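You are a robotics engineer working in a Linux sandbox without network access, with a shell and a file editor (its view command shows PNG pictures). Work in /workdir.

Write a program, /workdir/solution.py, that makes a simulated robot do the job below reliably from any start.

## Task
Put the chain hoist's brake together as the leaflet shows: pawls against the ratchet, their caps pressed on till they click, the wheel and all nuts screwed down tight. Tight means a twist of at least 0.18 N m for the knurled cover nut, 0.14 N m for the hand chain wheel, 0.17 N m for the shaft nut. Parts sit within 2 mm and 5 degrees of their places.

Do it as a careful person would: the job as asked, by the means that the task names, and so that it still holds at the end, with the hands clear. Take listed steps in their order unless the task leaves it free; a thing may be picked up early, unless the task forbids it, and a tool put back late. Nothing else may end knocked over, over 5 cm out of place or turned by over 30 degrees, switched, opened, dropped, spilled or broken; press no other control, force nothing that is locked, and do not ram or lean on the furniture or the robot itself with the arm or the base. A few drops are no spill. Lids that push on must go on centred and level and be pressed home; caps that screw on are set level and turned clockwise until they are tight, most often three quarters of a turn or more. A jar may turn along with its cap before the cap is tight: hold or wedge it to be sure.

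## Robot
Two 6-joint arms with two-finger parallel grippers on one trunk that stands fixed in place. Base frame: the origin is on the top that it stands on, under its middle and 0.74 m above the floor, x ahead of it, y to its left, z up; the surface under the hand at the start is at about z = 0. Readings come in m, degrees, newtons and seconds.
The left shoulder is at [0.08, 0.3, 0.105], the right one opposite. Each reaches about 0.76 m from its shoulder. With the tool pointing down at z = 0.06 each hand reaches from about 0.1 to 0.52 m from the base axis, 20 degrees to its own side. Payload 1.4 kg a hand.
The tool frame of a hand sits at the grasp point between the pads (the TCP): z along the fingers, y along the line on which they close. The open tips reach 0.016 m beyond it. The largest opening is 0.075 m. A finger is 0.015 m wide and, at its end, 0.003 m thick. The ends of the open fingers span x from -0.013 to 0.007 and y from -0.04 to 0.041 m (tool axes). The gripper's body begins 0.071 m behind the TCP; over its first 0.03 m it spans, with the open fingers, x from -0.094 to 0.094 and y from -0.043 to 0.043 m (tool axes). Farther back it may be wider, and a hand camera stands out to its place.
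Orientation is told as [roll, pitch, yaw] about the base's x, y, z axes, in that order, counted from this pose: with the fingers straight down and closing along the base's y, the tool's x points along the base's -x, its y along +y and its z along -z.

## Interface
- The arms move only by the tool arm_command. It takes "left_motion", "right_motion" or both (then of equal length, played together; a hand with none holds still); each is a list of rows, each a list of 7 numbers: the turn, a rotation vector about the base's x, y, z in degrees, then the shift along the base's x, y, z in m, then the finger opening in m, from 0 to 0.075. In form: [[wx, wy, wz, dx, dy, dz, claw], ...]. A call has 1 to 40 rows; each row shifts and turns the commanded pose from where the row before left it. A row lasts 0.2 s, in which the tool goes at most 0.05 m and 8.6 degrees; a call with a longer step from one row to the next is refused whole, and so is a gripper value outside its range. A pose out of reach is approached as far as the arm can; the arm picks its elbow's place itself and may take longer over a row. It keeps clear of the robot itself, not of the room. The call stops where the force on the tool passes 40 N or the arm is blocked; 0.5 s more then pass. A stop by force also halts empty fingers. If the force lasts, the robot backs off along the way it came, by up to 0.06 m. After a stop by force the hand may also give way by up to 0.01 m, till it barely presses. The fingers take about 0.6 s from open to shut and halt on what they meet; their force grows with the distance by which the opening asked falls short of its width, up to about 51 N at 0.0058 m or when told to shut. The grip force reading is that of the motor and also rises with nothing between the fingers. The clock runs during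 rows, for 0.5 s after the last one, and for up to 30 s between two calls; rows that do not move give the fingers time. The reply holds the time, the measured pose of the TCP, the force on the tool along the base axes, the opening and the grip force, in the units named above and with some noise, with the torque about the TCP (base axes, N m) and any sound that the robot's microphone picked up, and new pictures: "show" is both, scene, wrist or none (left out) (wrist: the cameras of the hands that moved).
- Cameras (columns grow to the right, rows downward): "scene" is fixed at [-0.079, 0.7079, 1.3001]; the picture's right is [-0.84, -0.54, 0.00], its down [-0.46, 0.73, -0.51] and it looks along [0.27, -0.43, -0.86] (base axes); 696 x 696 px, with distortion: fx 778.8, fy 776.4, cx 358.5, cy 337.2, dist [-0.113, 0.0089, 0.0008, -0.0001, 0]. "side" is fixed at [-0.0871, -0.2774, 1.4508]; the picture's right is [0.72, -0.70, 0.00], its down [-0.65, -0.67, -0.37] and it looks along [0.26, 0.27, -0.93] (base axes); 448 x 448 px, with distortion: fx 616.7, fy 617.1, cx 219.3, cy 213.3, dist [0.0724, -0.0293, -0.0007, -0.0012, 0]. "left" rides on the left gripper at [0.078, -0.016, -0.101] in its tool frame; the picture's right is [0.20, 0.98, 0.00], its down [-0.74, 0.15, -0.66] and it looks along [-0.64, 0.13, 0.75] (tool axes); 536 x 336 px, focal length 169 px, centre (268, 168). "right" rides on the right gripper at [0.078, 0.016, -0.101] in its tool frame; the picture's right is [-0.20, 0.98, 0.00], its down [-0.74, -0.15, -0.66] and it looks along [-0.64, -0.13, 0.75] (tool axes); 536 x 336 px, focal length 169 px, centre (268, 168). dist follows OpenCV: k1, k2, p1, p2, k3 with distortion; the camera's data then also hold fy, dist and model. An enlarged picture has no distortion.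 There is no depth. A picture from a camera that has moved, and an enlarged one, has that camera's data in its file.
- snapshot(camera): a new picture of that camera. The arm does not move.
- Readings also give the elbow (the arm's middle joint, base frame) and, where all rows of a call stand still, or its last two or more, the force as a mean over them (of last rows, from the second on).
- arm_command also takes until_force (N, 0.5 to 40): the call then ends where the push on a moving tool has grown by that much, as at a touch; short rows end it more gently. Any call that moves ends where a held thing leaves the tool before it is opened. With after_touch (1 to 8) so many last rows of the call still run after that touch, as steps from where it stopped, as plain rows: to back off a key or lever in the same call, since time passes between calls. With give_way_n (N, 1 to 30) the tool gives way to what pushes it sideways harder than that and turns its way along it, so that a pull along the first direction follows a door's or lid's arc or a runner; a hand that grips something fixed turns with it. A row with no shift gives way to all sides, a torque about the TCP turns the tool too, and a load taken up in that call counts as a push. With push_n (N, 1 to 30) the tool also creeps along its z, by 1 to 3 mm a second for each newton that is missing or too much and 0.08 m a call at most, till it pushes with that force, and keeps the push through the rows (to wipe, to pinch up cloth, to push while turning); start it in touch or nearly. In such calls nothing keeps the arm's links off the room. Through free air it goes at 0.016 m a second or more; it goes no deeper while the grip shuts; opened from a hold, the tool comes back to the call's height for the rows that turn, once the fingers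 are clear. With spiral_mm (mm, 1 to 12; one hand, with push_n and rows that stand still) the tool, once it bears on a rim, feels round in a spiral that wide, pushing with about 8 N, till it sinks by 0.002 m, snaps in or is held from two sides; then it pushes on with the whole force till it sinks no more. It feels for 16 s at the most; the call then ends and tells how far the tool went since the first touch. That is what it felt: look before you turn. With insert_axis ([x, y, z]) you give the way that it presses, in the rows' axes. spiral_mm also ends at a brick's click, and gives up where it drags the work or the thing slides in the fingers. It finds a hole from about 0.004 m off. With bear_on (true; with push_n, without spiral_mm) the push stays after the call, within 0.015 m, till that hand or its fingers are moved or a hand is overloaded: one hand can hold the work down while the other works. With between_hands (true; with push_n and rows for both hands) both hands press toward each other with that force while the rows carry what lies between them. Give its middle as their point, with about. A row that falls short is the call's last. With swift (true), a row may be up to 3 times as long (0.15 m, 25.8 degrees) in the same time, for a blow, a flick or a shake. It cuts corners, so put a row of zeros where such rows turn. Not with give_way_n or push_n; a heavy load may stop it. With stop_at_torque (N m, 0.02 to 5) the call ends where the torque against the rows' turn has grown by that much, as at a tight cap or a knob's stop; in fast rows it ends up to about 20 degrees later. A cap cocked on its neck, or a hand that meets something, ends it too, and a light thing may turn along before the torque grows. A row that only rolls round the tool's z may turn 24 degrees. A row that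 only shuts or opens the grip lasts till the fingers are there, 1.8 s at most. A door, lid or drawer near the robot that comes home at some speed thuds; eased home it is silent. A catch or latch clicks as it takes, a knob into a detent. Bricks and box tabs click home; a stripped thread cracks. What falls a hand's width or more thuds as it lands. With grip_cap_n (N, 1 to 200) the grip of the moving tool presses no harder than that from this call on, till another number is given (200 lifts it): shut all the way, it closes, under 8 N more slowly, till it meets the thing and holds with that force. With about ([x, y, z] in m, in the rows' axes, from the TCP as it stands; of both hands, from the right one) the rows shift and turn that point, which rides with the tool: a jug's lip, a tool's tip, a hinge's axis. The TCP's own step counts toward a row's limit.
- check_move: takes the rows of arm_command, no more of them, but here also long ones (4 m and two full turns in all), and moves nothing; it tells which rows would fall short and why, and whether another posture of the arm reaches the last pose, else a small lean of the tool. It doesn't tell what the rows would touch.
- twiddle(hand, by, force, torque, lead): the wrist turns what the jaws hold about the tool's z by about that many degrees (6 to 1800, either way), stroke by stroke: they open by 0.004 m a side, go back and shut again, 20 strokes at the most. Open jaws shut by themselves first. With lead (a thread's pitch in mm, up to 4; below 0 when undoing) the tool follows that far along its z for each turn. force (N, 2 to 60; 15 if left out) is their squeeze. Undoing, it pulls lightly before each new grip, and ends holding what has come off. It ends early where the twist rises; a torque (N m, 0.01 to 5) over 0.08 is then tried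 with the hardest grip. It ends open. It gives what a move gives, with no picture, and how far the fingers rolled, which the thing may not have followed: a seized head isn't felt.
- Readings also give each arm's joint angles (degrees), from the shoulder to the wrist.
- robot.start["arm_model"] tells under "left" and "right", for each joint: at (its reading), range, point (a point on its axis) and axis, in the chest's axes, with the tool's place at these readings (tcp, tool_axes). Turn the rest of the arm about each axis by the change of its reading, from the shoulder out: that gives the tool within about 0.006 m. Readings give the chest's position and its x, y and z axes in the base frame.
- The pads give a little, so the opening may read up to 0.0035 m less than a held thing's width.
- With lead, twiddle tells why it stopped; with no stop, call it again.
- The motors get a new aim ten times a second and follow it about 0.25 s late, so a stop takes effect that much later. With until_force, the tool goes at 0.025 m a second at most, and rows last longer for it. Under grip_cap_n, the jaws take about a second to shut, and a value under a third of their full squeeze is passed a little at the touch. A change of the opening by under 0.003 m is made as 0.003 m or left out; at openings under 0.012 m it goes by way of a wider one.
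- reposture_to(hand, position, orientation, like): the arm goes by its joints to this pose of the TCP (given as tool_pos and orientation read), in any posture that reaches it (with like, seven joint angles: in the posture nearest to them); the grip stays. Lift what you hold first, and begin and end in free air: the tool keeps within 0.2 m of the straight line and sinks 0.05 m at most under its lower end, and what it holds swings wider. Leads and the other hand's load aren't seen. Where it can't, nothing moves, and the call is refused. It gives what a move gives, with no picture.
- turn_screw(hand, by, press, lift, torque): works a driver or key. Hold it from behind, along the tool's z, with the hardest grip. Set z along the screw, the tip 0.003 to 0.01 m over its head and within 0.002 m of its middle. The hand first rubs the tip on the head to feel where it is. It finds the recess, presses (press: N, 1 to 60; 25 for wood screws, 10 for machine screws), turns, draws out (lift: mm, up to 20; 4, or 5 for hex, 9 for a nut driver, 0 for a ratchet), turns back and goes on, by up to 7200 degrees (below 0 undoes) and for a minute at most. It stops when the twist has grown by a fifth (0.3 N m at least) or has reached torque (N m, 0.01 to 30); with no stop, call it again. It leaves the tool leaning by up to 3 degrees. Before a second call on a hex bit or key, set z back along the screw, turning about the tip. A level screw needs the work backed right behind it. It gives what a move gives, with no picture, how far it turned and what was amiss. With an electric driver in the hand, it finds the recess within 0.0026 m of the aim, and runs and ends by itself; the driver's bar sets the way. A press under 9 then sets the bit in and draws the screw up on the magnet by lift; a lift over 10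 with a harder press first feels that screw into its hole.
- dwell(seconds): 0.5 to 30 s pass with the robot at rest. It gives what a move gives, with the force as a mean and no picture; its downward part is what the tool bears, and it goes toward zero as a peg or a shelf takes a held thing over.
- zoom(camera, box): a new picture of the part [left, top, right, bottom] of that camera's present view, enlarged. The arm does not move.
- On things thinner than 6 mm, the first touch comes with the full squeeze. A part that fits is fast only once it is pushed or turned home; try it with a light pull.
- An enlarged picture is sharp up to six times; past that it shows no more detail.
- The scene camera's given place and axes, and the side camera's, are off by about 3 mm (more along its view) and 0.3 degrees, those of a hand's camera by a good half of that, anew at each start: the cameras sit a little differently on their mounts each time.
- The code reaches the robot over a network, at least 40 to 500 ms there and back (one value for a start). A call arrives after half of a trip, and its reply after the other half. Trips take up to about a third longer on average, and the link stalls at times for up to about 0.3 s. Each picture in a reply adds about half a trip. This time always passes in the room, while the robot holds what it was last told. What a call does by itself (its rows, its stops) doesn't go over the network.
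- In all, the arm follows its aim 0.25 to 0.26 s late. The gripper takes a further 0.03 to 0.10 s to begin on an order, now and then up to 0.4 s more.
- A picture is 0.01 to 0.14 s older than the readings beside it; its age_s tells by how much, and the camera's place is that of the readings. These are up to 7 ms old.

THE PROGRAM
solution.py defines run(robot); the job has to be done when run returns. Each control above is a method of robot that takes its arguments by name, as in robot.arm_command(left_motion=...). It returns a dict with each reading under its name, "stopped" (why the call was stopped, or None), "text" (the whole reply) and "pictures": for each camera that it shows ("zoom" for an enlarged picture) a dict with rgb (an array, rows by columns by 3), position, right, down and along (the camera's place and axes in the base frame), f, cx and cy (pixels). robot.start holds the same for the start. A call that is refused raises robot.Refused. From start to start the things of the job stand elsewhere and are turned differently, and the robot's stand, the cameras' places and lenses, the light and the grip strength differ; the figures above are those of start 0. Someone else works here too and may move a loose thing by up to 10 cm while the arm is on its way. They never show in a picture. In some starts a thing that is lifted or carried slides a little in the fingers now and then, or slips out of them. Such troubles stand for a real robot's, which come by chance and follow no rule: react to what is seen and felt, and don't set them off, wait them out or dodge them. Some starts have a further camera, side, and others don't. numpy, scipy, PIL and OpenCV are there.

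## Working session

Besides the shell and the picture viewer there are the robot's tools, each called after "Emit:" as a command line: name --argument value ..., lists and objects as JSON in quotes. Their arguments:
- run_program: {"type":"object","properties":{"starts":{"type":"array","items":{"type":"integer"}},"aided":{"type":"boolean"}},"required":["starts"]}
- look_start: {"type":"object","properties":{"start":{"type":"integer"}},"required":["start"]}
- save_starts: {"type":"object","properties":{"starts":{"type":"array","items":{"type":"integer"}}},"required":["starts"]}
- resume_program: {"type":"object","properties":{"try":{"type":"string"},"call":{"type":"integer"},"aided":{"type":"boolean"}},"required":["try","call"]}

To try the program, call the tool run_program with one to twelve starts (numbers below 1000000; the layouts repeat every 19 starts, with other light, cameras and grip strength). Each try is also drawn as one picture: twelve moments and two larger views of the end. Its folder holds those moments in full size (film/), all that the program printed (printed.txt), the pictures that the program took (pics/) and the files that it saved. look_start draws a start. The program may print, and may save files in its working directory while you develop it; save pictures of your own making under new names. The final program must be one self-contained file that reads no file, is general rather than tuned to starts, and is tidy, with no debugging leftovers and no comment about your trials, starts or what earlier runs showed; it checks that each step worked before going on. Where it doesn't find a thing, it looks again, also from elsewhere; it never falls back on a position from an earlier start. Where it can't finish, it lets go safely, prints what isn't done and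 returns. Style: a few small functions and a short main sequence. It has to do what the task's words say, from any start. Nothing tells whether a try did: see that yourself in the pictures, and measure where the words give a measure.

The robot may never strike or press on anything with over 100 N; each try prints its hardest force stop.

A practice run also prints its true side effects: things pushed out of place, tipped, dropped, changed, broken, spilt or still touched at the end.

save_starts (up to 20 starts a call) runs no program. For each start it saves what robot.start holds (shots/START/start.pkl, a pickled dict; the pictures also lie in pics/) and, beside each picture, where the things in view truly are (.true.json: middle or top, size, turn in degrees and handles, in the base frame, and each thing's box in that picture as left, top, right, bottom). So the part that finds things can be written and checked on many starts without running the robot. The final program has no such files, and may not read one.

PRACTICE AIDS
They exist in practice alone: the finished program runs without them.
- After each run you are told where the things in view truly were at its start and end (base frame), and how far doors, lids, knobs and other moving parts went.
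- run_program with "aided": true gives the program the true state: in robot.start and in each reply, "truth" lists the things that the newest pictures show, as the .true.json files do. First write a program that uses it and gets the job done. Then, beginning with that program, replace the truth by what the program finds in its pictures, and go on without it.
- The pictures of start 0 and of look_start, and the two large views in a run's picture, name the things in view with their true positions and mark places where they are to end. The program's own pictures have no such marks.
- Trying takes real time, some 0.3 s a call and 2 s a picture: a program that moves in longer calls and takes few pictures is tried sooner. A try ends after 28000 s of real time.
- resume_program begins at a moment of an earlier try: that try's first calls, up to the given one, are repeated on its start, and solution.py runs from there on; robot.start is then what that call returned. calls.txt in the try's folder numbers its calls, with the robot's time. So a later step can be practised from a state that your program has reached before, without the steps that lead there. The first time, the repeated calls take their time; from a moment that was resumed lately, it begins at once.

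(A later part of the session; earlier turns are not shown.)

```bash
cd /workdir; cat src/c_vision.py src/d_arm.py
```

```text
# ---------------------------------------------------------------- fitting models to pictures

class View:
    """A picture, the pose of its camera, and the solids that may stand in its way."""

    def __init__(self, picture, pose=None, screens=()):
        self.lens = np.array([[picture["f"], 0, picture["cx"]],
                              [0, picture.get("fy", picture["f"]), picture["cy"]], [0, 0, 1]])
        self.rgb = picture["rgb"]
        if "dist" in picture:
            self.rgb = cv2.undistort(self.rgb, self.lens, np.array(picture["dist"]))
        self.pose = camera_pose(picture) if pose is None else pose
        self.screens = list(screens)
        self.image = cv2.GaussianBlur(self.rgb.astype(np.float32), (0, 0), 0.7)
        self.size = np.array(self.rgb.shape[1::-1])
        self.fields = {}

    def pixels(self, points):
        seen = apply(inv(self.pose), points)
        return seen[..., :2] / seen[..., 2:].clip(1) * self.lens.diagonal()[:2] + self.lens[:2, 2] - 0.5

    def shows(self, pixels):
        return ((pixels > 2) & (pixels < self.size - 3)).all(-1)

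    def scale(self, pose):
        """Pixels per mm at a pose."""
        return self.lens[0, 0] / max((inv(self.pose) @ pose)[2, 3], 30)

    def edge_field(self, blur):
        """Edge strength times the doubled direction of the gradient."""
        blur = round(max(blur, 0.5), 1)
        if blur not in self.fields:
            image = np.log(self.image + 25)
            gx, gy = (cv2.Sobel(image, cv2.CV_32F, i, 1 - i, scale=1 / 8) for i in (1, 0))
            xx, yy, xy = (gx * gx).sum(2), (gy * gy).sum(2), (gx * gy).sum(2)
            doubled = np.dstack([xx - yy, 2 * xy]) / (xx + yy + 0.05 ** 2)[..., None]
            self.fields[blur] = cv2.GaussianBlur(doubled, (0, 0), blur)
        return self.fields[blur]


def camera_pose(picture):
    pose = shift(*1000 * np.array(picture["position"]))
    axes = np.column_stack([picture["right"], picture["down"], picture["along"]])
    pose[:3, :3] = Rotation.from_matrix(axes).as_matrix()
    return pose


def sample(image, pixels):
    return cv2.remap(image, pixels.astype(np.float32), None, cv2.INTER_LINEAR)


def hidden(points, eye, planes):
    """Which points a convex solid, given by its planes, hides from the eye."""
    near, far = points @ planes[:, :3].T + planes[:, 3], planes[:, :3] @ eye + planes[:, 3]
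    crossing = near / np.where(near == far, 1e-9, near - far)
    enter = np.where(near > 0, np.where(far > 0, np.inf, crossing), 0).max(1)
    leave = np.where((near <= 0) & (far > 0), crossing, 1).min(1)
    return enter < leave


def unscreened(points, view):
    seen = np.ones(len(points), bool)
    for planes in view.screens:
        seen &= ~hidden(points, view.pose[:3, 3], planes)
    return seen


def outline(model, pose, view):
    """Points on the edges of a model that the view can see, and their directions, in the model's frame."""
    eye = apply(inv(pose), view.pose[:3, 3])
    edges = [solid.edges(eye) for solid in model]
    points, along = (np.vstack(column) for column in zip(*edges))
    owner = np.repeat(np.arange(len(model)), [len(e[0]) for e in edges])
    seen = unscreened(apply(pose, points), view)
    for i, solid in enumerate(model):
        if solid.opaque:
            seen &= (owner == i) | ~hidden(points, eye, solid.planes + [0, 0, 0, 0.3])
    return points[seen], along[seen]


def projected(view, poses, points, along):
    """Pixels of edge points, the edges' directions there, and pixels per mm along them."""
    pixels = view.pixels(apply(poses, points))
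    direction = (view.pixels(apply(poses, points + 0.1 * along)) - pixels) * 10
    length = norm(direction, axis=-1, keepdims=True) + 1e-9
    return pixels, direction / length, length[..., 0]


def edges_across(view, pixels, direction, reach):
    """Offsets and weights of the strongest picture edges on a line across each model edge."""
    step = max(0.5, reach / 24)
    offsets = np.arange(-int(reach / step) - 2, int(reach / step) + 3) * step
    line = pixels[:, None] + (direction[:, ::-1] * [1, -1])[:, None] * offsets[:, None]
    profile = sum(sample(view.image, line + k * direction[:, None]) for k in (-1.5, 0, 1.5)) / 3
    slope = np.gradient(profile, offsets, axis=1)
    steep, contrast = norm(slope, axis=2), norm(slope / (profile + 25), axis=2)[:, 1:-1]
    left, middle, right = steep[:, :-2], steep[:, 1:-1], steep[:, 2:]
    at = offsets[1:-1] + step * np.clip(0.5 * (left - right) / np.minimum(left - 2 * middle + right, -1e-9), -.5, .5)
    weight = ((middle >= left) & (middle > right)) * contrast ** 2 / (contrast ** 2 + 0.04 ** 2)
    weight *= np.sqrt(contrast / contrast.max(1, keepdims=True).clip(1e-6))
    best = np.argsort(-weight, 1)[:, :4]
    return np.take_along_axis(at, best, 1), np.take_along_axis(weight, best, 1)


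def edge_equations(model, pose, view, tolerance):
    points, along = outline(model, pose, view)
    pixels, direction, length = projected(view, pose, points, along)
    inside = view.shows(pixels)
    if inside.sum() < 5:
        return None
    points, pixels, direction = points[inside], pixels[inside], direction[inside]
    to_camera = inv(view.pose) @ pose
    seen = apply(to_camera, points)
    zoom = view.lens[0, 0] / seen[:, 2]
    spread = max(0.6, tolerance * np.median(zoom))
    at, weight = edges_across(view, pixels, direction, 3 * spread + 1)
    normal = direction[:, ::-1] * [1, -1]
    pull = np.c_[normal, -(normal * seen[:, :2]).sum(1) / seen[:, 2]] * zoom[:, None] @ to_camera[:3, :3] / spread
    return np.c_[np.radians(np.cross(points, pull)), pull], at / spread, weight, np.minimum(1, length[inside] / zoom)


@dataclass
class Fit:
    pose: np.ndarray
    score: float = 0.0
    certainty: np.ndarray = None


def fit(model, views, guess, spread, tolerances=(1.5, 1, 0.6, 0.4, 0.25), start=None):
    """Pulls a model's edges onto the pictures' edges. The spread is that of the guess, in the model's frame."""
    found = Fit(guess if start is None else start)
    prior = np.diag(1 / np.square(spread))
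    for tolerance in tolerances:
        equations = [e for e in (edge_equations(model, found.pose, v, tolerance) for v in views) if e]
        if not equations:
            return Fit(found.pose)
        slopes, at, weight, length = (np.concatenate(column) for column in zip(*equations))
        back, step = prior @ untwist(inv(guess) @ found.pose), np.zeros(6)
        for _ in range(10):
            match = weight * np.exp(-0.5 * (at - (slopes @ step)[:, None]) ** 2)
            total = match.sum(1)
            trust = length * total / (total + 0.3) / 4
            certainty = slopes.T @ (slopes * trust[:, None])
            step = np.linalg.solve(prior + certainty, slopes.T @ (trust * (match * at).sum(1) / (total + 1e-9)) - back)
        found = Fit(found.pose @ twist(step), match.max(1) @ length / (length.sum() + 3), certainty)
    return found


def likeness(model, view, poses, blur):
    """A quick score of how well the model's outline lies on edges, for many similar poses."""
    points, along = outline(model, poses[0], view)
    if len(points) < 5:
        return np.zeros(len(poses))
    every = max(1, len(points) // 150)
    pixels, direction, _ = projected(view, poses, points[::every], along[::every])
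    edge, (dx, dy) = sample(view.edge_field(blur), pixels), np.moveaxis(direction, -1, 0)
    return -(edge[..., 0] * (dx * dx - dy * dy) + edge[..., 1] * 2 * dx * dy).mean(1)


def search(model, view, guess, spread, pivot=None, count=1500):
    """The few most promising poses around a guess. They are spread about the pivot, or the guess itself."""
    pivot = guess if pivot is None else pivot
    steps = random.normal(size=(count, 6)) * spread
    steps[0] = 0
    blur = np.clip(0.25 * max(spread[3:]) * view.scale(guess), 1.5, 12)
    for narrowing in (0.3, 0.12, 0.05):
        poses = pivot @ twist(steps) @ inv(pivot) @ guess
        best = np.argsort(-likeness(model, view, poses, blur))[:30]
        steps = np.repeat(steps[best], count // 30, 0)
        steps += random.normal(size=steps.shape) * spread * narrowing
        blur = max(1.2, 0.55 * blur)
    return poses[best[:12:3]]


def best_fit(model, views, guess, spread, pivot=None, count=1500):
    """Searches in the last view, and fits to all."""
    spread = np.asarray(spread, float)
    loose = spread if pivot is None else [5, 5, 5, 30, 30, 30]
    starts = [guess, *search(model, views[-1], guess, spread, pivot, count)]
    return max((fit(model, views, guess, loose, start=start) for start in starts), key=lambda f: f.score)


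# ---------------------------------------------------------------- one arm

OPEN = 75
STIFFNESS = 3
BACKLASH = np.array([.16, .07, .07, .06, .08, .04])
TIP = np.array([7, 0, 16])
FINGER = np.array([(6, 15, 3), (-6, 15, 3), (6, -12, 7.6), (-29, -12, 5),
                   (7, -62, 27), (-72, -62, 20), (7, -82, 27), (-72, -82, 20)])


def hand_solids(width):
    """Corners of the two fingers and of their rail, in the tool's frame."""
    fingers = [[(x, s * (width / 2 + y), z) for x, z, thickness in FINGER for y in (0, thickness)] for s in (1, -1)]
    rail = list(itertools.product((-96, 10), (-46, 46), (-63, -100)))
    return [np.array(corners, float) for corners in (*fingers, rail)]


class Arm:
    """Takes and gives true poses. The errors of joints, foot, camera mount and sag are learnt from pictures."""

    def __init__(self, robot, side):
        self.robot, self.side = robot, side
        self.outward = 1 if side == "left" else -1
        self.foot = shift(60, 300 * self.outward)
        self.errors = np.r_[np.zeros(6), 0, -0.8, 0, 0, 0, -1.5, np.zeros(6), 0.25, 0.3, 0]
        self.doubt = np.diag(np.square([1, .7, .7, 4, 3, 4, .4, .4, .1, 15, 10, 3,
                                        .2, .2, .2, 1.5, 1.5, 1.5, .4, .4, .3]))
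        self.motors, self.lag, self.heard = None, np.zeros(6), ""
        self.note(robot.start)
        self.command, self.opening = self.reading, OPEN
        self.picture = robot.start["pictures"][side]
        self.mount = inv(self.reading) @ camera_pose(self.picture)

    @property
    def neighbour(self):
        """The room that the other arm takes up when it is parked."""
        return Prism(rectangle(55, 190, 65, -500 * self.outward), 0, 420)

    def note(self, reply):
        rotation = Rotation.from_euler("xyz", reply[self.side + "_orientation"], degrees=True).as_rotvec(degrees=True)
        self.reading = twist([*rotation, *1000 * np.array(reply[self.side + "_tool_pos"])]) @ DOWN
        self.take_up(solve(inv(self.foot) @ self.reading))
        self.width = 1000 * reply[self.side + "_width"]
        self.reply = reply
        self.heard += "".join(line for line in reply["text"].splitlines() if "heard" in line)

    def take_up(self, motors):
        """Keeps track of how the links trail their motors within the backlash."""
        if self.motors is not None:
            self.lag = np.clip(self.lag - (motors - self.motors), -BACKLASH, BACKLASH)
        self.motors = motors

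    @staticmethod
    def slack(joints, errors):
        """By how much the joints stand off their readings."""
        upper, fore, hand = np.radians(np.moveaxis(np.cumsum(joints[..., 1:4], -1), -1, 0))
        at_wrist = np.sin(hand)
        at_elbow = np.sin(fore) + 0.3 * at_wrist
        loads = np.stack([at_elbow + 1.2 * np.sin(upper), at_elbow, at_wrist], -1)
        return errors[:6] + np.insert(loads * errors[18:], [0, 3, 3], 0, -1)

    def frames(self, motors, errors=None):
        errors = self.errors if errors is None else errors
        foot = self.foot @ twist(errors[6:12])
        return [foot @ frame for frame in chain(motors + self.slack(motors, errors))]

    def motors_for(self, tool):
        joints = solve(inv(self.foot @ twist(self.errors[6:12])) @ tool)
        return joints - self.slack(joints - self.slack(joints, self.errors), self.errors)

    @property
    def tool(self):
        return self.frames(self.motors + self.lag)[-1]

    def camera(self, errors=None):
        errors = self.errors if errors is None else errors
        return self.frames(self.motors + self.lag, errors)[-1] @ twist(errors[12:18]) @ self.mount

    def learn(self, view, found, truth, spread):
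        """Corrects the errors from the sighting of a thing whose pose is known to within the spread."""
        seen, errors = inv(view.pose) @ found.pose, self.errors
        self.doubt[9:12, 9:12] += 0.3 ** 2 * np.eye(3)
        noise = inv(found.certainty + 1e-4 * np.eye(6)) + np.diag(np.square(spread))
        for _ in range(3):
            trials = errors + np.vstack([np.zeros(len(errors)), 0.01 * np.eye(len(errors))])
            misses = np.array([untwist(inv(self.camera(trial) @ seen) @ truth) for trial in trials])
            slopes = (misses[1:] - misses[0]).T / 0.01
            gain = self.doubt @ slopes.T @ inv(slopes @ self.doubt @ slopes.T + noise)
            errors = self.errors - gain @ (misses[0] + slopes @ (self.errors - errors))
        self.errors, self.doubt = errors, self.doubt - gain @ slopes @ self.doubt

    def find_fingers(self):
        """Corrects the camera's mount from where it sees the fingertips."""
        view = self.look(apply(self.tool, np.array([0, 0, 3.0])), 38)
        view.screens = []
        found = best_fit(finger_outlines(self.width), [view], self.tool, [.15, .15, .15, 2, 2, 2])
        if found.score > 0.5:
            self.mount = inv(found.pose) @ self.tool @ self.mount
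            self.doubt[15:18, 15:18] = 0.3 ** 2 * np.eye(3)
        return found.score > 0.5

    def screens(self):
        return [ConvexHull(apply(self.tool, corners)).equations - [0, 0, 0, 1.5] for corners in hand_solids(self.width)]

    def look(self, point, radius):
        """An enlarged picture of what lies around a point."""
        picture = enlarge(self.robot, self.side, View(self.picture, self.camera()), point, radius)
        return View(picture, self.camera(), self.screens())

    def aim(self):
        """The true pose that the present command stands for."""
        return self.frames(solve(inv(self.foot) @ self.command))[-1]

    def can_reach(self, poses, margin=1):
        return leeway(self.motors_for(poses)) > margin

    def is_allowed(self, pose):
        step = difference(self.command, self.foot @ chain(self.motors_for(pose))[-1]) / 6
        reply = self.robot.check_move(**{self.side + "_motion": [[*step[:3], *step[3:] / 1000, 0.03]] * 6})
        return "no clear posture" not in reply["text"]

    def run(self, path, pace=35, swing=7.5, opening=None, **options):
        """Moves along a path of joint readings, by at most pace mm and swing degrees a row."""
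        path = np.vstack([solve(inv(self.foot) @ self.command), path])
        tools = chain(path)[-1]
        steps = difference(tools[:-1], tools[1:])
        time = np.cumsum([0, *np.maximum(norm(steps[:, :3], axis=1) / swing, norm(steps[:, 3:], axis=1) / pace)])
        ticks = np.linspace(0, time[-1], int(time[-1]) + 2)
        tools = self.foot @ chain(np.column_stack([np.interp(ticks, time, joint) for joint in path.T]))[-1]
        self.command = tools[-1]
        if np.ptp(path, axis=0).max() > 10:
            self.take_up(path[int(0.85 * (len(path) - 1))])
        return self.play(difference(tools[:-1], tools[1:]), opening, **options)

    def play(self, steps, opening=None, **options):
        """Sends rows of turns and shifts, and tells whether they ran to their end."""
        self.opening = self.opening if opening is None else float(np.clip(opening, 0, OPEN))
        rows = [[*step[:3], *step[3:] / 1000, self.opening / 1000] for step in steps]
        for first in range(0, len(rows), 40):
            self.note(self.robot.arm_command(**{self.side + "_motion": rows[first:first + 40]}, **options))
            if self.reply["stopped"]:
                self.command = self.reading
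                return False
        return True

    def follow(self, poses, **options):
        motors = self.motors_for(poses)
        if leeway(motors).min() < -1.5:
            raise Trouble(f"the {self.side} arm cannot reach there")
        return self.run(motors, **options)

    def move(self, pose, **options):
        """Moves the tool along a straight line."""
        start = self.aim()
        step = difference(start, pose)
        return self.follow(np.array([moved(start, step * t) for t in np.linspace(0, 1, 9)[1:]]), **options)

    def highest(self, pose, rise):
        """The pose raised by as much of the rise as the arm can manage."""
        poses = shift(z=np.linspace(0, rise, 21)) @ pose
        return poses[max(0, np.argmin([*self.can_reach(poses), False]) - 1)]

    def jaws(self, opening, **options):
        self.play(np.zeros((1, 6)), opening, **options)

    def bear_down(self, force, seconds=0.6, **options):
        rows = np.zeros((round(seconds / 0.2), 6))
        self.play(rows, push_n=force, insert_axis=[0, 0, -1], **options)
        self.command = shift(z=0 if self.reply["stopped"] else -force / STIFFNESS) @ self.reading

    def trim(self, gain):
        """Makes later moves take up the error that is left against the present aim."""
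        self.command = moved(self.command, gain * difference(self.aim(), self.tool))

    def settle(self, pose, within=0.8):
        """Comes down to a pose in free air, each time by the same way, so that friction and backlash repeat."""
        for _ in range(4):
            motors, above = self.motors_for(np.array([pose, self.highest(pose, 8)]))
            self.run(above + np.sign(above - motors) * [.5, .5, 0, 0, .7, .7], pace=12)
            self.run(motors, pace=4)
            error = norm(difference(pose, self.tool)[3:])
            self.trim(0.9 if error > 1.5 else 0.5)
            if error < within:
                return
        if error > 3:
            raise Trouble(f"the {self.side} arm does not get to where it is sent")


def enlarge(robot, camera, whole, point, radius, distortion=(0, 0)):
    """Zooms in on a point, given the camera's whole view."""
    at = shift(*point[:3])
    offset = (whole.pixels(at[:3, 3]) - whole.lens[:2, 2]) / whole.lens.diagonal()[:2]
    offset *= 1 + distortion[0] * (offset @ offset) + distortion[1] * (offset @ offset) ** 2
    half = whole.size / 2 * np.clip(2 * radius * whole.scale(at) / whole.size[1], 1 / 6, 1)
    middle = np.clip(offset * whole.lens.diagonal()[:2] + whole.lens[:2, 2], half, whole.size - half)
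    box = [int(round(side)) for side in (*middle - half, *middle + half)]
    return robot.zoom(camera=camera, box=box)["pictures"]["zoom"]
```

```bash
cd /workdir; cat src/e_plan.py src/f_bench.py
```

```text
# ---------------------------------------------------------------- planning

TILTS = np.arange(5, 43, 5)
MARGIN = 6
ROBOT = [rod(48, 0, 40), rod(22, 0, 900), rod(48, 0, 160, 60, 300), rod(48, 0, 160, 60, -300)]


def finger_balls():
    """Balls (x, y, z, radius) that fill one finger whose pad lies at y = 0."""
    balls = []
    for z in (13.5, 10, 6, 2, -3, -8, -14, -21, -28, -36, -45, -55, -66, -77):
        front = np.interp(-z, [-15, 62, 63], [-6, -72, -72])
        radius = np.interp(-z, [-15, 12, 62], [1.5, 3.8, 13])
        count = int((6 - front - 2 * radius) / (1.5 * radius + 1.5)) + 2
        balls += [(x, radius, z, radius) for x in np.linspace(front + radius, 6.5 - radius, count)]
    return np.array(balls)


def body_balls():
    rail = [(x, y, -86, 14) for x in np.linspace(-82, -2, 5) for y in np.linspace(-33, 33, 4)]
    guides = [(x, y, -70, 9) for x in (-88, -76) for y in (-36, -18, 0, 18, 36)]
    motor = [(-44, 0, z, 36) for z in (-125, -150, -175)]
    bracket = [(x, 0, -128 + (x + 12) * 0.15, 16) for x in np.linspace(-12, 70, 6)]
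    return np.array(rail + guides + motor + bracket + [(88, y, -111, 20) for y in (-14, 14)], float)


FINGER_BALLS, BODY_BALLS = finger_balls(), body_balls()
FOREARM_BALLS = np.linspace([0, 0, 30], [FOREARM[0], 0, FOREARM[1]], 6)
WRIST_BALLS = np.array([(0, 0, -WRIST / 2), (0, 0, -WRIST), (35, 0, -WRIST)])


def hand_balls(opening):
    finger = FINGER_BALLS + [0, opening / 2, 0, 0]
    return np.vstack([finger, finger * [1, -1, 1, 1], BODY_BALLS])


def load_balls(kind, grasp):
    """Balls along the lower edges of a held part, in the tool's frame."""
    points = np.vstack([np.insert(s.rim[::3], 2, s.bottom + 2, 1) for s in kind.model if s.opaque])
    return np.insert(apply(inv(grasp), np.vstack([points, [0, 0, 2]])), 3, 2, 1)


def clearance(centres, radii, solids, enough=30):
    """The least gap between the solids and a set of balls, for each of many such sets."""
    points, radii = centres.reshape(-1, 3), np.broadcast_to(radii, centres.shape[:-1]).ravel()
    gaps = np.full(len(points), float(enough))
    low, (x, y) = points[:, 2] - radii - enough, points[:, :2].T.copy()
    for solid in solids:
        near = np.flatnonzero((low < solid.top) & (np.abs(x - solid.middle[0]) < solid.radius + enough + radii))
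        near = near[np.abs(y[near] - solid.middle[1]) < solid.radius + enough + radii[near]]
        gaps[near] = np.minimum(gaps[near], solid.distance(points[near]) - radii[near])
    return gaps.reshape(centres.shape[:-1]).min(-1)


def self_clearance(frames, centres, radii):
    """The least gap between the balls and the upper arm."""
    points = apply(inv(frames[0]), centres)
    points[..., 2] -= points[..., 2].clip(-60, UPPER_ARM)
    return (norm(points, axis=-1) - radii - 42).min(-1)


def grasp_pose(kind, yaw, tilt):
    """The tool's pose in the part's frame, with the pads centred on the part at its grip level."""
    depth, slope = kind.level - kind.tips, np.radians(tilt)
    corner = 12 * np.sin(slope)
    far = np.where(depth < corner, depth / np.tan(slope),
                   12 * np.cos(slope) + (depth - corner) * np.tan(np.radians(40) - slope))
    middle = (far - depth * np.tan(slope)) / 2
    return turn("z", yaw) @ shift(-middle, 0, kind.tips) @ turn("y", -tilt) @ DOWN @ shift(*-TIP)


def awkwardness(arm, tools, rise, opening, solids):
    """A cost for going straight down from rise above to each tool pose; infinite where that cannot be done."""
    motors = arm.motors_for(tools)
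    room = np.minimum(leeway(motors), leeway(arm.motors_for(shift(z=rise) @ tools)))
    cost, reached = np.full(room.shape, np.inf), room > 2
    if reached.any():
        balls = hand_balls(opening)
        centres = apply(tools[reached], balls[:, :3])
        gap = clearance(centres, balls[:, 3] + (balls[:, 2] < -5) * 1.5, [*solids, arm.neighbour], 10)
        body = np.minimum(clearance(centres, balls[:, 3], ROBOT, 50),
                          self_clearance(chain(motors[reached]), apply(inv(arm.foot), centres), balls[:, 3]) + 15)
        strain = 8 / room[reached] + np.abs(motors[reached, 4:]).sum(1) / 200 + (50 - body).clip(0) / 20
        cost[reached] = np.where(np.minimum(gap, body) > 0, 4 / (gap.clip(0) + 1) + strain, np.inf)
    return cost


@dataclass
class Carry:
    """An arm with a part, the tool's pose in the part's frame, and the pose in which the part is let go."""
    cost: float
    arm: Arm
    part: Part
    grasp: np.ndarray
    goal: np.ndarray

    @property
    def pose(self):
        return self.arm.tool @ inv(self.grasp)

    @property
    def height(self):
        return self.pose[2, 3] - self.goal[2, 3]

    @property
    def held(self):
        return -4 < self.arm.width - self.part.kind.width < 2.5 and self.arm.opening == 0

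    def tool(self, height, yaw=0):
        """The tool's pose with the part above its goal and turned."""
        return shift(z=height) @ self.goal @ turn("z", yaw) @ self.grasp


def carries(arms, part, goal, rise, solids, sweep=0):
    """The ways to take a part to a goal in one grip, best first.

    The part comes down on the goal from rise above it, and can there be turned clockwise by the sweep.
    """
    kind = part.kind
    grasps = grasp_pose(kind, kind.yaws[None, :], TILTS[:, None])
    goals = goal @ turn("z", np.arange(0, 360, kind.period or 10))
    ends = shift(z=max(0, 0.5 - kind.tips)) @ goals[:, None, None] @ (grasps if kind.period else grasps[:, :1])
    found = []
    for arm in arms:
        placing = awkwardness(arm, ends, rise, kind.width + (3 if sweep else 1) * MARGIN, solids)
        placing = np.max([np.roll(placing, k, 0) for k in range(sweep // 10 + 1)], 0)
        costs = awkwardness(arm, part.pose @ grasps, 30, min(OPEN, kind.width + 2 * MARGIN), solids)
        costs += placing.min(0) + np.square((TILTS[:, None] - 22) / 15)
        for tilt, yaw in np.argwhere(np.isfinite(costs)):
            like = yaw if kind.period else 0
            end = goals[placing[:, tilt, like].argmin()] @ turn("z", kind.yaws[like] - kind.yaws[yaw])
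            found.append(Carry(costs[tilt, yaw], arm, part, grasps[tilt, yaw], end))
    return sorted(found, key=lambda carry: carry.cost)


def free_spots(kind, solids):
    """Poses on the table with room round a part."""
    spots = shift(*random.uniform((200, -420), (480, 420), (600, 2)).T) @ turn("z", random.uniform(0, 360, 600))
    rim = np.vstack([np.insert(solid.rim[::4], 2, 0, 1) for solid in kind.model])
    return spots[clearance(apply(spots, rim), 0, solids, 40) > 35][:80]


def relays(arms, part, goal, rise, solids, sweep):
    """Carries to free places on the table from which the goal is easy to reach, best first."""
    found = []
    for spot in free_spots(part.kind, solids):
        for onward in carries(arms, Part(part.kind, spot), goal, rise, solids, sweep)[:1]:
            for carry in carries(arms, part, spot, 30, solids):
                carry.cost += onward.cost + norm(spot[:3, 3] - part.pose[:3, 3]) / 300
                found.append(carry)
    return sorted(found, key=lambda carry: carry.cost)


def path_gaps(arm, path, balls, solids):
    frames = arm.frames(path)
    centres = apply(frames[-1], balls[:, :3])
    links = np.concatenate([apply(frames[1], FOREARM_BALLS), apply(frames[2], WRIST_BALLS)], 1)
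    return np.min([clearance(centres, balls[:, 3], solids), clearance(links, 52, solids),
                   (centres[..., 2] - balls[:, 3]).min(1), self_clearance(frames, centres, balls[:, 3]) + 10], 0)


def plan_path(arm, goal, balls, solids, room):
    """Joint readings that lead to the goal by a short, low way with room to spare."""
    ends, solids = np.array([arm.motors, goal]), [*solids, arm.neighbour]
    end_gaps = path_gaps(arm, ends, balls, solids)

    def rated(knots):
        corners = [ends[0], *np.clip(knots, LOWEST + 2, HIGHEST - 2), ends[1]]
        legs = [np.linspace(a, b, int(np.abs(b - a).max() / 2.5) + 2)[1:] for a, b in zip(corners, corners[1:])]
        path = np.vstack([ends[:1], *legs])
        tools = chain(path)[-1]
        steps = norm(np.diff(tools[:, :3, 3], axis=0), axis=1) + 3 * norm(np.diff(path, axis=0), axis=1)
        travelled = np.cumsum(steps)
        wanted = np.minimum(end_gaps[0] - 1 + 0.25 * travelled, end_gaps[1] - 1 + 0.25 * (travelled[-1] - travelled))
        lack = (wanted.clip(None, room) - path_gaps(arm, path[1:], balls, solids)).clip(0)
        return steps @ (1 + tools[1:, 2, 3] / 400 + lack / 2) + 30 * lack.max(), lack.max(), knots, path[1:]

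    straight = ends[0] + np.outer([0.15, 0.5, 0.85], ends[1] - ends[0])
    best = rated(straight)
    for attempt in range(400):
        if best[1] < 1 and (attempt == 0 or attempt > 70):
            break
        if attempt < 6:
            knots = straight - [0, 7 * (attempt + 1), 0, 0, 0, 0]
        else:
            knots = best[2] + random.normal(size=(3, 6)) * random.choice([2, 5, 5 + attempt / 15]) * (random.random((3, 6)) < 0.4)
        best = min(best, rated(knots), key=lambda rating: rating[0])
    if best[1] > 10:
        raise Trouble(f"there is no free path for the {arm.side} arm")
    return best[3]


# ---------------------------------------------------------------- the bench and what the robot knows of it

class Bench:
    def __init__(self, robot):
        self.robot = robot
        self.arms = [Arm(robot, side) for side in ("left", "right")]
        self.hoist, self.fixtures, self.parts = np.eye(4), [], []
        self.busy, self.carry = None, None

    def solids(self, without=None):
        return ROBOT + self.fixtures + [s for part in self.parts if part is not without for s in part.solids()]

    def make_way(self, arm):
        if self.busy not in (None, arm):
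            self.park(self.busy)

    def first_allowed(self, options):
        """The first of the carries whose grip has not failed before and is clear of the robot itself, or None."""
        for carry in options:
            tool = carry.part.pose @ carry.grasp
            if not any(arm is carry.arm and norm(difference(bad, tool)) < 9 for arm, bad in carry.part.bad_grips):
                self.make_way(carry.arm)
                if carry.arm.is_allowed(shift(*-10 * tool[:2, 3] / norm(tool[:2, 3])) @ tool):
                    return carry
                carry.part.bad_grips.append((carry.arm, tool))
        return None

    def travel(self, arm, tool, opening=None):
        """Takes the tool to a pose round all that is known, after parking the other arm."""
        self.make_way(arm)
        self.busy = arm
        balls = hand_balls(arm.width if opening is None else max(arm.width, opening))
        held = self.carry.part if self.carry and self.carry.arm is arm and self.carry.held else None
        if held:
            balls = np.vstack([balls, load_balls(held.kind, self.carry.grasp)])
        path = plan_path(arm, arm.motors_for(tool), balls, self.solids(held), 18 if held else 28)
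        trace(f"path {len(path)} top {chain(path)[-1][:, 2, 3].max():.0f} pitch {path[:, 1:4].sum(1).max():.0f}")
        if not arm.run(path, opening=opening):
            raise Trouble(f"the {arm.side} arm was stopped on its way: {arm.reply['stopped']}")
        arm.command = arm.reading

    def park(self, arm):
        self.busy = None
        self.travel(arm, shift(90, 630 * arm.outward, 140) @ turn("z", 85 * arm.outward) @ DOWN, OPEN)
        self.busy = None

    def gauge(self, arm, doubt=0.0, screens=()):
        """Corrects the arm's errors from a picture of the hoist and the parts on it."""
        middle = self.hoist @ shift(z=PLATE + 35)
        view = arm.look(middle[:3, 3], 85 + 60 * doubt)
        view.screens += screens
        things = [(self.hoist, HOIST)] + [(part.pose, part.kind.model) for part in self.parts if part.fitted]
        model = [solid.placed(inv(middle) @ pose) for pose, solids in things for solid in solids]
        if doubt:
            found = best_fit(model, [view], middle, doubt * np.array([3, 3, 3, 10, 10, 10]), pivot=arm.tool)
        else:
            found = fit(model, [view], middle, [1, 1, 1, 3, 3, 3])
        trace("gauge", arm, view, model, found, middle)
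        if found.score > 0.3:
            arm.learn(view, found, middle, [.1, .1, .1, .15, .15, .15])
        return found.score > 0.3

    def calibrate(self, arm):
        """Looks at the hoist from three sides."""
        x, y, _ = self.hoist[:3, 3] - arm.foot[:3, 3]
        doubt = 1
        for side, tilt, height, back in ((0, 30, 230, 90), (40, 22, 210, 70), (-40, 22, 210, 70)):
            tools = (self.hoist @ turn("z", np.degrees(np.arctan2(y, x)) - yaw_of(self.hoist) + side)
                     @ shift(-back - np.arange(0, 200, 10), 0, height) @ turn("y", -tilt) @ DOWN)
            for tool in tools[arm.can_reach(tools)][:1]:
                self.travel(arm, tool, OPEN)
                if self.gauge(arm, doubt):
                    doubt = 0.25
        if doubt == 1:
            raise Trouble(f"the {arm.side} hand's camera does not recognise the hoist")

    def examine(self, arm, part, spread):
        """Fits a part's model to a close picture of where it is thought to be."""
        kind = part.kind
        view = arm.look(apply(part.pose, np.array([0, 0, kind.height / 2])), 0.8 * kind.radius + 8 + 2.2 * spread[3])
        view.screens += [s.planes + [0, 0, 0, 0.3] for s in self.solids(part) if s.top > part.pose[2, 3] + 1]
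        found = best_fit(kind.model, [view], part.pose, spread)
        trace("sight", arm, view, kind.model, found, part.pose)
        return view, found

    def sight(self, arm, part, doubt):
        """Finds a lying part near where it is thought to be, and learns how high the hand is."""
        view, found = self.examine(arm, part, [.5, .5, 1 + doubt, doubt, doubt, min(doubt, 2)])
        if found.score < 0.4:
            raise Trouble(f"the {part.kind.name} is not where it was")
        resting = shift(z=part.pose[2, 3] - found.pose[2, 3]) @ levelled(found.pose)
        arm.learn(view, found, resting, [.5, .5, 1e3, 1e3, 1e3, .3])
        sighted, eye = arm.camera() @ inv(view.pose) @ found.pose, arm.camera()[:3, 3]
        onto_support = (part.pose[2, 3] - sighted[2, 3]) / (sighted[2, 3] - eye[2]) * (sighted[:3, 3] - eye)
        part.pose = shift(*onto_support) @ levelled(sighted)


def check_grasp(carry):
    """Makes sure that the part is in the hand, and measures how it lies there."""
    arm, kind = carry.arm, carry.part.kind
    if not carry.held:
        raise Trouble(f"the {kind.name} is not in the hand")
    view = arm.look(apply(carry.pose, np.array([0, 0, kind.height / 2])), 0.8 * kind.radius + 9)
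    found = best_fit(kind.model, [view], carry.pose, [3, 3, 5, 2, 2, 2])
    trace("held", arm, view, kind.model, found, carry.pose)
    if found.score < 0.35:
        raise Trouble(f"the {kind.name} lies askew in the hand")
    if len(kind.yaws) > 6:
        found.pose = found.pose @ turn("z", yaw_of(inv(found.pose) @ carry.pose))
    carry.grasp = inv(found.pose) @ arm.tool


def trace(*details):
    pass
```

```bash
cd /workdir; cat src/g_skills.py src/i_main.py dev/dbg.py solution.py
```

```text
# ---------------------------------------------------------------- handling

SWEEP = 120


def take(bench, carry):
    """Picks a part up."""
    arm, part, kind = carry.arm, carry.part, carry.part.kind
    bench.carry, planned = carry, part.pose
    bench.travel(arm, arm.highest(planned @ carry.grasp, 50), kind.width + 30)
    bench.sight(arm, part, 6)
    if len(kind.yaws) > 6:
        part.pose = part.pose @ turn("z", yaw_of(inv(part.pose) @ planned))
    part.bad_grips.append((arm, part.pose @ carry.grasp))
    above = shift(z=kind.height - kind.tips + 4)
    arm.move(arm.highest(above @ part.pose @ carry.grasp, 8), opening=kind.width + 2 * MARGIN)
    arm.settle(above @ part.pose @ carry.grasp, 2)
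    bench.sight(arm, part, 1.5)
    arm.settle(above @ part.pose @ carry.grasp, 1.2)
    arm.move(part.pose @ carry.grasp, pace=4)
    arm.jaws(0)
    carry.grasp = inv(part.pose) @ arm.tool
    carry.grasp = carry.grasp @ shift(y=inv(carry.grasp)[1, 3])
    trace("grip", arm)
    arm.move(arm.highest(arm.aim(), 30), pace=12)
    check_grasp(carry)
    part.bad_grips.clear()


def let_go(carry):
    arm = carry.arm
    arm.move(arm.tool)
    carry.part.pose = levelled(carry.pose)
    arm.jaws(carry.part.kind.width + MARGIN)
    arm.move(arm.highest(arm.tool, 40), pace=15)


def creep(carry, floor, free=np.inf):
    """Goes down with a light push till the part bears or is at the floor. Above free, it is kept centred."""
    arm, height = carry.arm, carry.height
    while carry.held:
        wanted = max(height - (10 if height > free + 10 else 3.5), floor - 2)
        if height > free:
            arm.trim(0.4)
            arm.move(carry.tool(wanted), pace=4)
        else:
            arm.move(shift(z=wanted - (inv(carry.goal) @ arm.aim() @ inv(carry.grasp))[2, 3]) @ arm.aim(), pace=1.8)
        trace(f"creep {(inv(carry.goal) @ carry.pose)[:3, 3]} {arm.reply[arm.side + '_contact_force']}")
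        if carry.height > height - 1 or wanted <= floor - 2:
            return carry.height
        height = carry.height
    raise Trouble(f"the {carry.part.kind.name} came out of the hand")


def put_down(bench, carry):
    """Sets a held part on the table."""
    bench.travel(carry.arm, carry.arm.highest(carry.tool(0), 25))
    check_grasp(carry)
    creep(carry, -4, 6)
    let_go(carry)
    carry.part.pose[2, 3] = 0


def fetch(bench, step):
    """Brings a part for a step to above its seat, by way of the table where one grip will not do."""
    goal, rise, sweep = step.goal(bench), step.clear + 11, SWEEP if step.pitch else 0
    parts = [part for part in bench.parts if part.kind is step.kind and not part.fitted]
    for _ in range(3):
        ways = [c for part in parts for c in carries(bench.arms, part, goal, rise, bench.solids(part), sweep)]
        carry = bench.first_allowed(sorted((c for c in ways if c.cost < 9), key=lambda c: c.cost))
        if carry:
            trace(f"FETCH {step.kind.name} {carry.arm.side} {carry.cost:.1f} tilt {180 - lean_of(carry.grasp):.0f}")
            take(bench, carry)
            bench.travel(carry.arm, carry.arm.highest(carry.tool(step.clear), 11))
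            return carry
        ways = [c for part in parts for c in relays(bench.arms, part, goal, rise, bench.solids(part), sweep)]
        carry = bench.first_allowed(sorted(ways, key=lambda c: c.cost))
        if carry is None:
            break
        trace(f"RELAY {step.kind.name} {carry.arm.side} {carry.cost:.1f} {carry.goal[:2, 3]}")
        take(bench, carry)
        put_down(bench, carry)
    raise Trouble(f"there is no way to grip the {step.kind.name}")


def align(bench, carry, height):
    """Centres the held part over its seat by pictures."""
    arm = carry.arm
    check_grasp(carry)
    for _ in range(4):
        arm.settle(carry.tool(height), 1)
        before = carry.pose
        bench.gauge(arm, screens=[s.placed(levelled(before)).planes - [0, 0, 0, 1] for s in carry.part.kind.model
                                  if s.opaque])
        if norm(difference(before, carry.pose)[3:]) < 0.6:
            break
    trace(f"aligned {untwist(inv(carry.goal) @ carry.pose)}", arm)


def lower(bench, carry, step):
    """Lowers a part over its pin as far as it slides. Where it bears on a rim, the hand feels round for the hole."""
    arm = carry.arm
    for width in (2, 3.5, 2.5, 4):
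        align(bench, carry, step.clear + 3)
        for _ in range(4):
            if creep(carry, step.rest, step.free) < step.rest + 2:
                return
            arm.bear_down(8, spiral_mm=width)
            if carry.height < step.rest + 2:
                return
            if not arm.reply["stopped"]:
                break
        withdraw(carry, step)
    raise Trouble(f"the {step.kind.name} does not go over its pin")


def withdraw(carry, step):
    arm = carry.arm
    arm.move(arm.highest(arm.aim(), step.clear + 10 - carry.height), pace=8)
    arm.command = arm.reading


# ---------------------------------------------------------------- the ways of fitting a part

def slide_on(bench, carry, step):
    lower(bench, carry, step)
    let_go(carry)


def engage_pawl(bench, carry, step):
    """Puts a pawl on clear of the teeth and swings it against them."""
    lower(bench, carry, step)
    arm = carry.arm
    for _ in range(2):
        arm.move(moved(arm.aim() @ inv(carry.grasp), np.r_[0, 0, 7.5 - yaw_of(inv(carry.goal) @ carry.pose), 0, 0, 0])
                 @ carry.grasp, swing=2)
    let_go(carry)


def press_cap(bench, carry, step):
    """Sets a cap on its stud and presses it with the shut fingers till it clicks."""
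    arm = carry.arm
    arm.heard = ""
    lower(bench, carry, step)
    let_go(carry)
    tip = carry.tool(0)
    tip = shift(*carry.goal[:3, 3] - apply(tip, TIP) + [0, 0, CAP.height + step.rest]) @ tip
    for force in (26, 32, 36):
        if "snap" in arm.heard or "click" in arm.heard:
            return
        arm.jaws(0)
        arm.settle(shift(z=4) @ tip)
        arm.move(shift(z=-1) @ tip, pace=2)
        arm.bear_down(force, 2)
        trace(f"pressed {force} {apply(inv(carry.goal) @ arm.tool, TIP)} {arm.heard}")
        arm.move(arm.highest(arm.tool, 40), pace=15)
        arm.command = arm.reading
    if "snap" not in arm.heard and "click" not in arm.heard:
        raise Trouble("the pawl cap does not click")


def stroke(carry, height, pitch, start, torque, swing):
    """Turns the part clockwise along its thread, and tells whether it ran free."""
    yaws = np.linspace(start, -SWEEP, 13)[1:]
    free = carry.arm.follow(carry.tool(height + pitch * (yaws - start) / 360, yaws), stop_at_torque=torque, swing=swing)
    trace(f"stroke {free} {untwist(inv(carry.goal) @ carry.pose)} {carry.arm.reply[carry.arm.side + '_torque']}", carry.arm)
    return free


def start_thread(bench, carry, step):
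    """Turns a nut onto its thread, and tries with a light pull whether it has caught."""
    arm = carry.arm
    for _ in range(6):
        lower(bench, carry, step)
        stroke(carry, min(carry.height, step.rest) - 1.5, step.pitch, 0, 0.3, 5)
        before = carry.height
        arm.move(shift(z=6) @ arm.aim(), pace=2)
        trace(f"pulled {carry.height - before:.1f} {arm.reply[arm.side + '_contact_force']}", arm)
        if carry.height < before + 3 and carry.held:
            arm.move(shift(z=-4) @ arm.aim())
            return
        withdraw(carry, step)
        arm.follow(carry.tool(step.clear + 8, np.linspace(yaw_of(inv(carry.goal) @ carry.pose), 0, 9)))
    raise Trouble(f"the {step.kind.name} does not catch on its thread")


def regrip(carry, height, yaw):
    arm = carry.arm
    arm.jaws(carry.part.kind.width + 14)
    arm.follow(carry.tool(height, np.linspace(yaw_of(inv(carry.goal) @ carry.pose), yaw, 13)[1:]))
    if norm(difference(arm.aim(), arm.tool)[3:]) > 1.5:
        arm.trim(0.8)
        arm.move(carry.tool(height, yaw))
    arm.jaws(0)
    if not carry.held:
        raise Trouble(f"the {carry.part.kind.name} is not on its thread")


def screw_on(bench, carry, step):
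    """Screws a part down, stroke by stroke, till it has twice withstood more than the twist that is asked for."""
    start_thread(bench, carry, step)
    height, start, free = step.rest - step.pitch * SWEEP / 360, 0, True
    for _ in range(30):
        regrip(carry, height, start)
        stopped, free = not free, stroke(carry, height, step.pitch, start, *((0.25, 6) if free else (0.35, 1.5)))
        yaw = yaw_of(inv(carry.goal) @ carry.pose)
        if stopped and not free and yaw > start - 15:
            let_go(carry)
            return
        height = max(0, height + step.pitch * (yaw - start) / 360)
        start = 0 if free else yaw % 60 - 60
    raise Trouble(f"the {step.kind.name} does not get tight")


# ---------------------------------------------------------------- the job

@dataclass
class Step:
    """A part's seat on the plate, and heights above that seat: of its pin's tip, of where it comes to rest before
    it is pressed or screwed, and down to which it hangs free round the pin."""
    kind: Kind
    skill: callable
    seat: np.ndarray
    clear: float
    rest: float = 0
    free: float = np.inf
    pitch: float = 0

    def goal(self, bench):
        return bench.hoist @ shift(z=PLATE) @ self.seat


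STEPS = [Step(HUB, slide_on, shift(), 72),
         Step(DISC, slide_on, shift(z=6), 66, free=15),
         Step(BUSH, slide_on, shift(z=9), 63, free=12),
         Step(RATCHET, slide_on, shift(z=9), 63, free=10),
         Step(DISC, slide_on, shift(z=15), 57, free=6),
         *(Step(PAWL, engage_pawl, turn("z", side) @ shift(STUD, 0, 8) @ turn("z", 85), 15.5) for side in (0, 180)),
         *(Step(CAP, press_cap, shift(side * STUD, 0, 16), 7.5, rest=2) for side in (1, -1)),
         Step(WHEEL, screw_on, shift(z=19), 53, rest=12, pitch=4),
         Step(WASHER, slide_on, shift(z=59), 13),
         Step(SHAFT_NUT, screw_on, shift(z=63), 9, rest=8.5, pitch=1.4),
         Step(GUARD, slide_on, shift(z=62) @ turn("z", 90), 11),
         *(Step(COVER_NUT, screw_on, shift(0, side * POST, 79), 8, rest=8, pitch=1.3) for side in (1, -1))]


def check_seat(bench, carry):
    """Looks whether a part that has been let go sits in its place."""
    arm, part = carry.arm, carry.part
    part.pose = carry.goal @ turn("z", yaw_of(inv(carry.goal) @ part.pose))
    bench.gauge(arm, screens=[solid.planes - [0, 0, 0, 1] for solid in part.solids()])
    _, found = bench.examine(arm, part, [1, 1, 3, .5, .5, 1.5])
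    part.pose = part.pose @ turn("z", yaw_of(inv(part.pose) @ found.pose))
    part.fitted = True


def do(bench, step):
    carry = fetch(bench, step)
    step.skill(bench, carry, step)
    check_seat(bench, carry)
    bench.carry = None


import pickle,time,os,sys
from core import *
import core
np.set_printoptions(precision=2,suppress=True,linewidth=170)
HOISTS={**{k:(360,50,0) for k in (0,5,6,11,12,15,16,17)},**{k:(360,150,0) for k in (1,2,9)},3:(310,100,0),**{k:(360,-150,0) for k in (4,7,14)},8:(360,-100,0),13:(310,0,0),18:(360,200,-45),10:(360,200,-30)}
def layout(): return int(os.getcwd().split('start')[-1].split('_')[0])%19
def hoist_pose(k): x,y,a=HOISTS[k];return shift(x,y)@turn('z',a)
def tp(p,yaw,tilt): return shift(*p)@turn('z',yaw)@turn('y',-tilt)@DOWN
def draw(view,model,pose,k=1,col=(0,255,0),im=None):
    if im is None: im=cv2.resize((255*(view.rgb/255)**0.7).astype(np.uint8),None,fx=k,fy=k,interpolation=cv2.INTER_CUBIC)
    P,t=outline(model,pose,view);uv=view.pixels(apply(pose,P))
    for u,v in (uv[view.shows(uv)]+0.5)*k-0.5: cv2.circle(im,(int(u*8),int(v*8)),6,col,-1,cv2.LINE_AA,3)
    return im
def sheet(ims,cols,f='/tmp/a.png'):
    H=max(i.shape[0] for i in ims);W=max(i.shape[1] for i in ims)
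    ims=[np.pad(i,((0,H-i.shape[0]),(0,W-i.shape[1]),(0,0))) for i in ims]
    while len(ims)%cols: ims.append(ims[0]*0)
    cv2.imwrite(f,np.vstack([np.hstack(ims[i:i+cols]) for i in range(0,len(ims),cols)])[...,::-1])
def jgo(arm,T,**k):
    q=arm.motors_for(T);assert leeway(q)>0,q
    n=int(np.abs(q-arm.motors).max()/4)+2
    return arm.run(np.linspace(arm.motors,q,n)[1:],**k)
def slim(v):
    return dict(rgb=v.rgb,f=v.lens[0,0],fy=v.lens[1,1],cx=v.lens[0,2],cy=v.lens[1,2]),v.pose,v.screens
KINDS={k.name:k for k in (HUB,DISC,BUSH,RATCHET,PAWL,CAP,WHEEL,WASHER,SHAFT_NUT,GUARD,COVER_NUT)}
def truth_pose(t):
    T=shift(*(np.array(t['centre'][:2])*1000),t['foot_top_z'][0]*1000)@turn('z',t['yaw'])
    return T@shift(-7.5,-8.2) if t['name']=='pawl' else T
def start_truth(s):
    import glob,json
    T={}
    for f in glob.glob(f'/workdir/shots/{s}/pics/*.true.json'):
        for t in json.load(open(f))['things']: T[t['name'],tuple(t['centre'])]=t
    return list(T.values())
class Rb:
    def __init__(s,k): s.start=pickle.load(open(f'/workdir/shots/{k}/start.pkl','rb'))
class Spy:
    """counts calls, logs"""
    def __init__(s,robot,n=0): s.r=robot;s.start=robot.start;s.Refused=robot.Refused;s.n=n;s.truth=robot.start.get('truth');s.t=0
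    def __getattr__(s,name):
        if name.startswith('__'): raise AttributeError(name)
        def f(**k):
            r=getattr(s.r,name)(**k);s.n+=1;s.t=r.get('time_s',s.t)
            if r.get('truth') and name!='arm_command': s.truth=r['truth']
            if name=='arm_command':
                side='left' if 'left_motion' in k else 'right';m=np.array(k[side+'_motion'])
                extra=[l for l in r['text'].split('\n') if not l.startswith(('left','right','chest','time_s'))]
                print(s.n,s.t,side[0],len(m),(m[:,:6].sum(0)*[1,1,1,1e3,1e3,1e3]).round(1).tolist(),round(m[-1,6]*1e3,1),{a:b for a,b in k.items() if 'motion' not in a},'->',(np.array(r[side+'_tool_pos'])*1e3).round(1).tolist(),'F',r[side+'_contact_force'],'M',r[side+'_torque'],'w',round(r[side+'_width']*1e3,1),r[side+'_finger_force'],' '.join(extra)[:200],file=CALLS,flush=True)
            return r
        return f
LOG=CALLS=None;SPY=None
def begin(robot,n=0):
    global LOG,CALLS,SPY
    LOG=open('dev.txt','w');CALLS=open('moves.txt','w');os.makedirs('tr',exist_ok=True);SPY=Spy(robot,n);core.trace=trace_;return SPY
def log(*a): print(SPY.n,SPY.t,*a,file=LOG,flush=True);print('#',*a,file=CALLS,flush=True)
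def trace_(what,arm=None,view=None,model=None,found=None,guess=None):
    if view is None: return log(what,*([] if arm is None else [arm.side,'w',round(arm.width,1),arm.reply['stopped'] and arm.reply['stopped'][:70]]))
    log(what,arm.side if arm else '',round(found.score,2),untwist(inv(guess)@found.pose),found.pose[:3,3])
    cv2.imwrite(f'tr/{SPY.n:04d}_{what}.jpg',draw(view,model,found.pose)[...,::-1])
    pickle.dump((what,slim(view),model,found,guess,arm and arm.motors,arm and arm.side,arm and arm.tool),open(f'tr/{SPY.n:04d}_{what}.pkl','wb'))
def peek(bench,name,point=None,radius=95,cams=('scene','side')):
    for c in cams:
        p=bench.pics[c];z=enlarge(bench.robot,c,View(p),bench.hoist[:3,3]+[0,0,120] if point is None else point,radius,p['dist'])
        cv2.imwrite(f'tr/{SPY.n:04d}_{name}_{c}.jpg',(255*(z['rgb'][...,::-1]/255)**0.7).astype(np.uint8))
    for t in SPY.truth or []:
        if norm(np.array(t['centre'][:2])*1e3-bench.hoist[:2,3])<100: log('  truth',t['name'],t['centre'],t['yaw'],t['tilt'],t['foot_top_z'])
def save(bench,name):
    r=bench.robot;bench.robot=None
    for a in bench.arms: a.robot=None
    pickle.dump((bench,SPY.n),open(f'ck_{name}.pkl','wb'));log('CHECKPOINT',name)
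    bench.robot=r
    for a in bench.arms: a.robot=r
def load(robot,f):
    bench,n=pickle.load(open(f,'rb'));r=begin(robot,n);bench.robot=r
    for a in bench.arms: a.robot=r
    for p in bench.parts: p.kind=KINDS[p.kind.name]
    return bench
def aided_bench(robot):
    b=Bench(begin(robot));b.pics=robot.start['pictures'];b.hoist=hoist_pose(layout());TT=robot.start['truth']
    b.parts=[Part(KINDS[t['name']],truth_pose(t)) for t in TT if t['name'] in KINDS]
    b.fixtures=[x.placed(b.hoist) for x in HOIST+HOIST_BOARD]+[x.placed(truth_pose(t)) for t in TT if 'rest' in t['name'] for x in REST]
    for a in b.arms: log('fingers',a.find_fingers())
    return b

def tiles(b,cam='scene',n=3):
    p=b.pics[cam];H,W=p['rgb'].shape[:2];out=[]
    for i in range(n):
        for j in range(n):
            x0,y0=j*W*0.7/(n-1),i*H*0.7/(n-1)
            out.append(b.robot.zoom(camera=cam,box=[int(x0),int(y0),int(x0+0.3*W),int(y0+0.3*H)])['pictures']['zoom'])
    return out
def by_truth(b,part):
    for a in b.arms[:1]: b.robot.snapshot(camera='scene')
    others=[p for p in b.parts if p.kind is part.kind and p is not part]
    c=[t for t in SPY.truth if t['name']==part.kind.name and all(norm(truth_pose(t)[:2,3]-p.pose[:2,3])>10 or abs(truth_pose(t)[2,3]-p.pose[2,3])>5 for p in others)]
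    log('by_truth',c)
    if c: part.pose=truth_pose(c[0])
def tru(b,name):
    return [(t['centre'],t['yaw'],t['tilt'],t['foot_top_z']) for t in SPY.truth or [] if t['name']==name and norm(np.array(t['centre'][:2])*1e3-b.hoist[:2,3])<100]
import sys; sys.path.insert(0,'/workdir/dev')
from dbg import *
import dbg,traceback
def run(robot):
    b=aided_bench(robot)
    for a in b.arms: b.park(a)
    pickle.dump((b.robot.snapshot(camera='scene')['pictures']['scene'],tiles(b,n=4),robot.start['truth']),open('tiles.pkl','wb'))
    for a in b.arms[::-1]: b.calibrate(a)
    for i,step in enumerate(STEPS):
        for k in range(3):
            try:
                do(b,step);log('DONE',i,step.kind.name,tru(b,step.kind.name));break
            except Trouble as e:
                log('TROUBLE',e);c=b.carry
                if c is None or c.held: print('gave up',i,e);return
                c.arm.jaws(c.part.kind.width+10);c.arm.move(c.arm.highest(c.arm.tool,30));b.park(c.arm);by_truth(b,c.part)
        else: return
    b.park(b.busy);print('finished')
```

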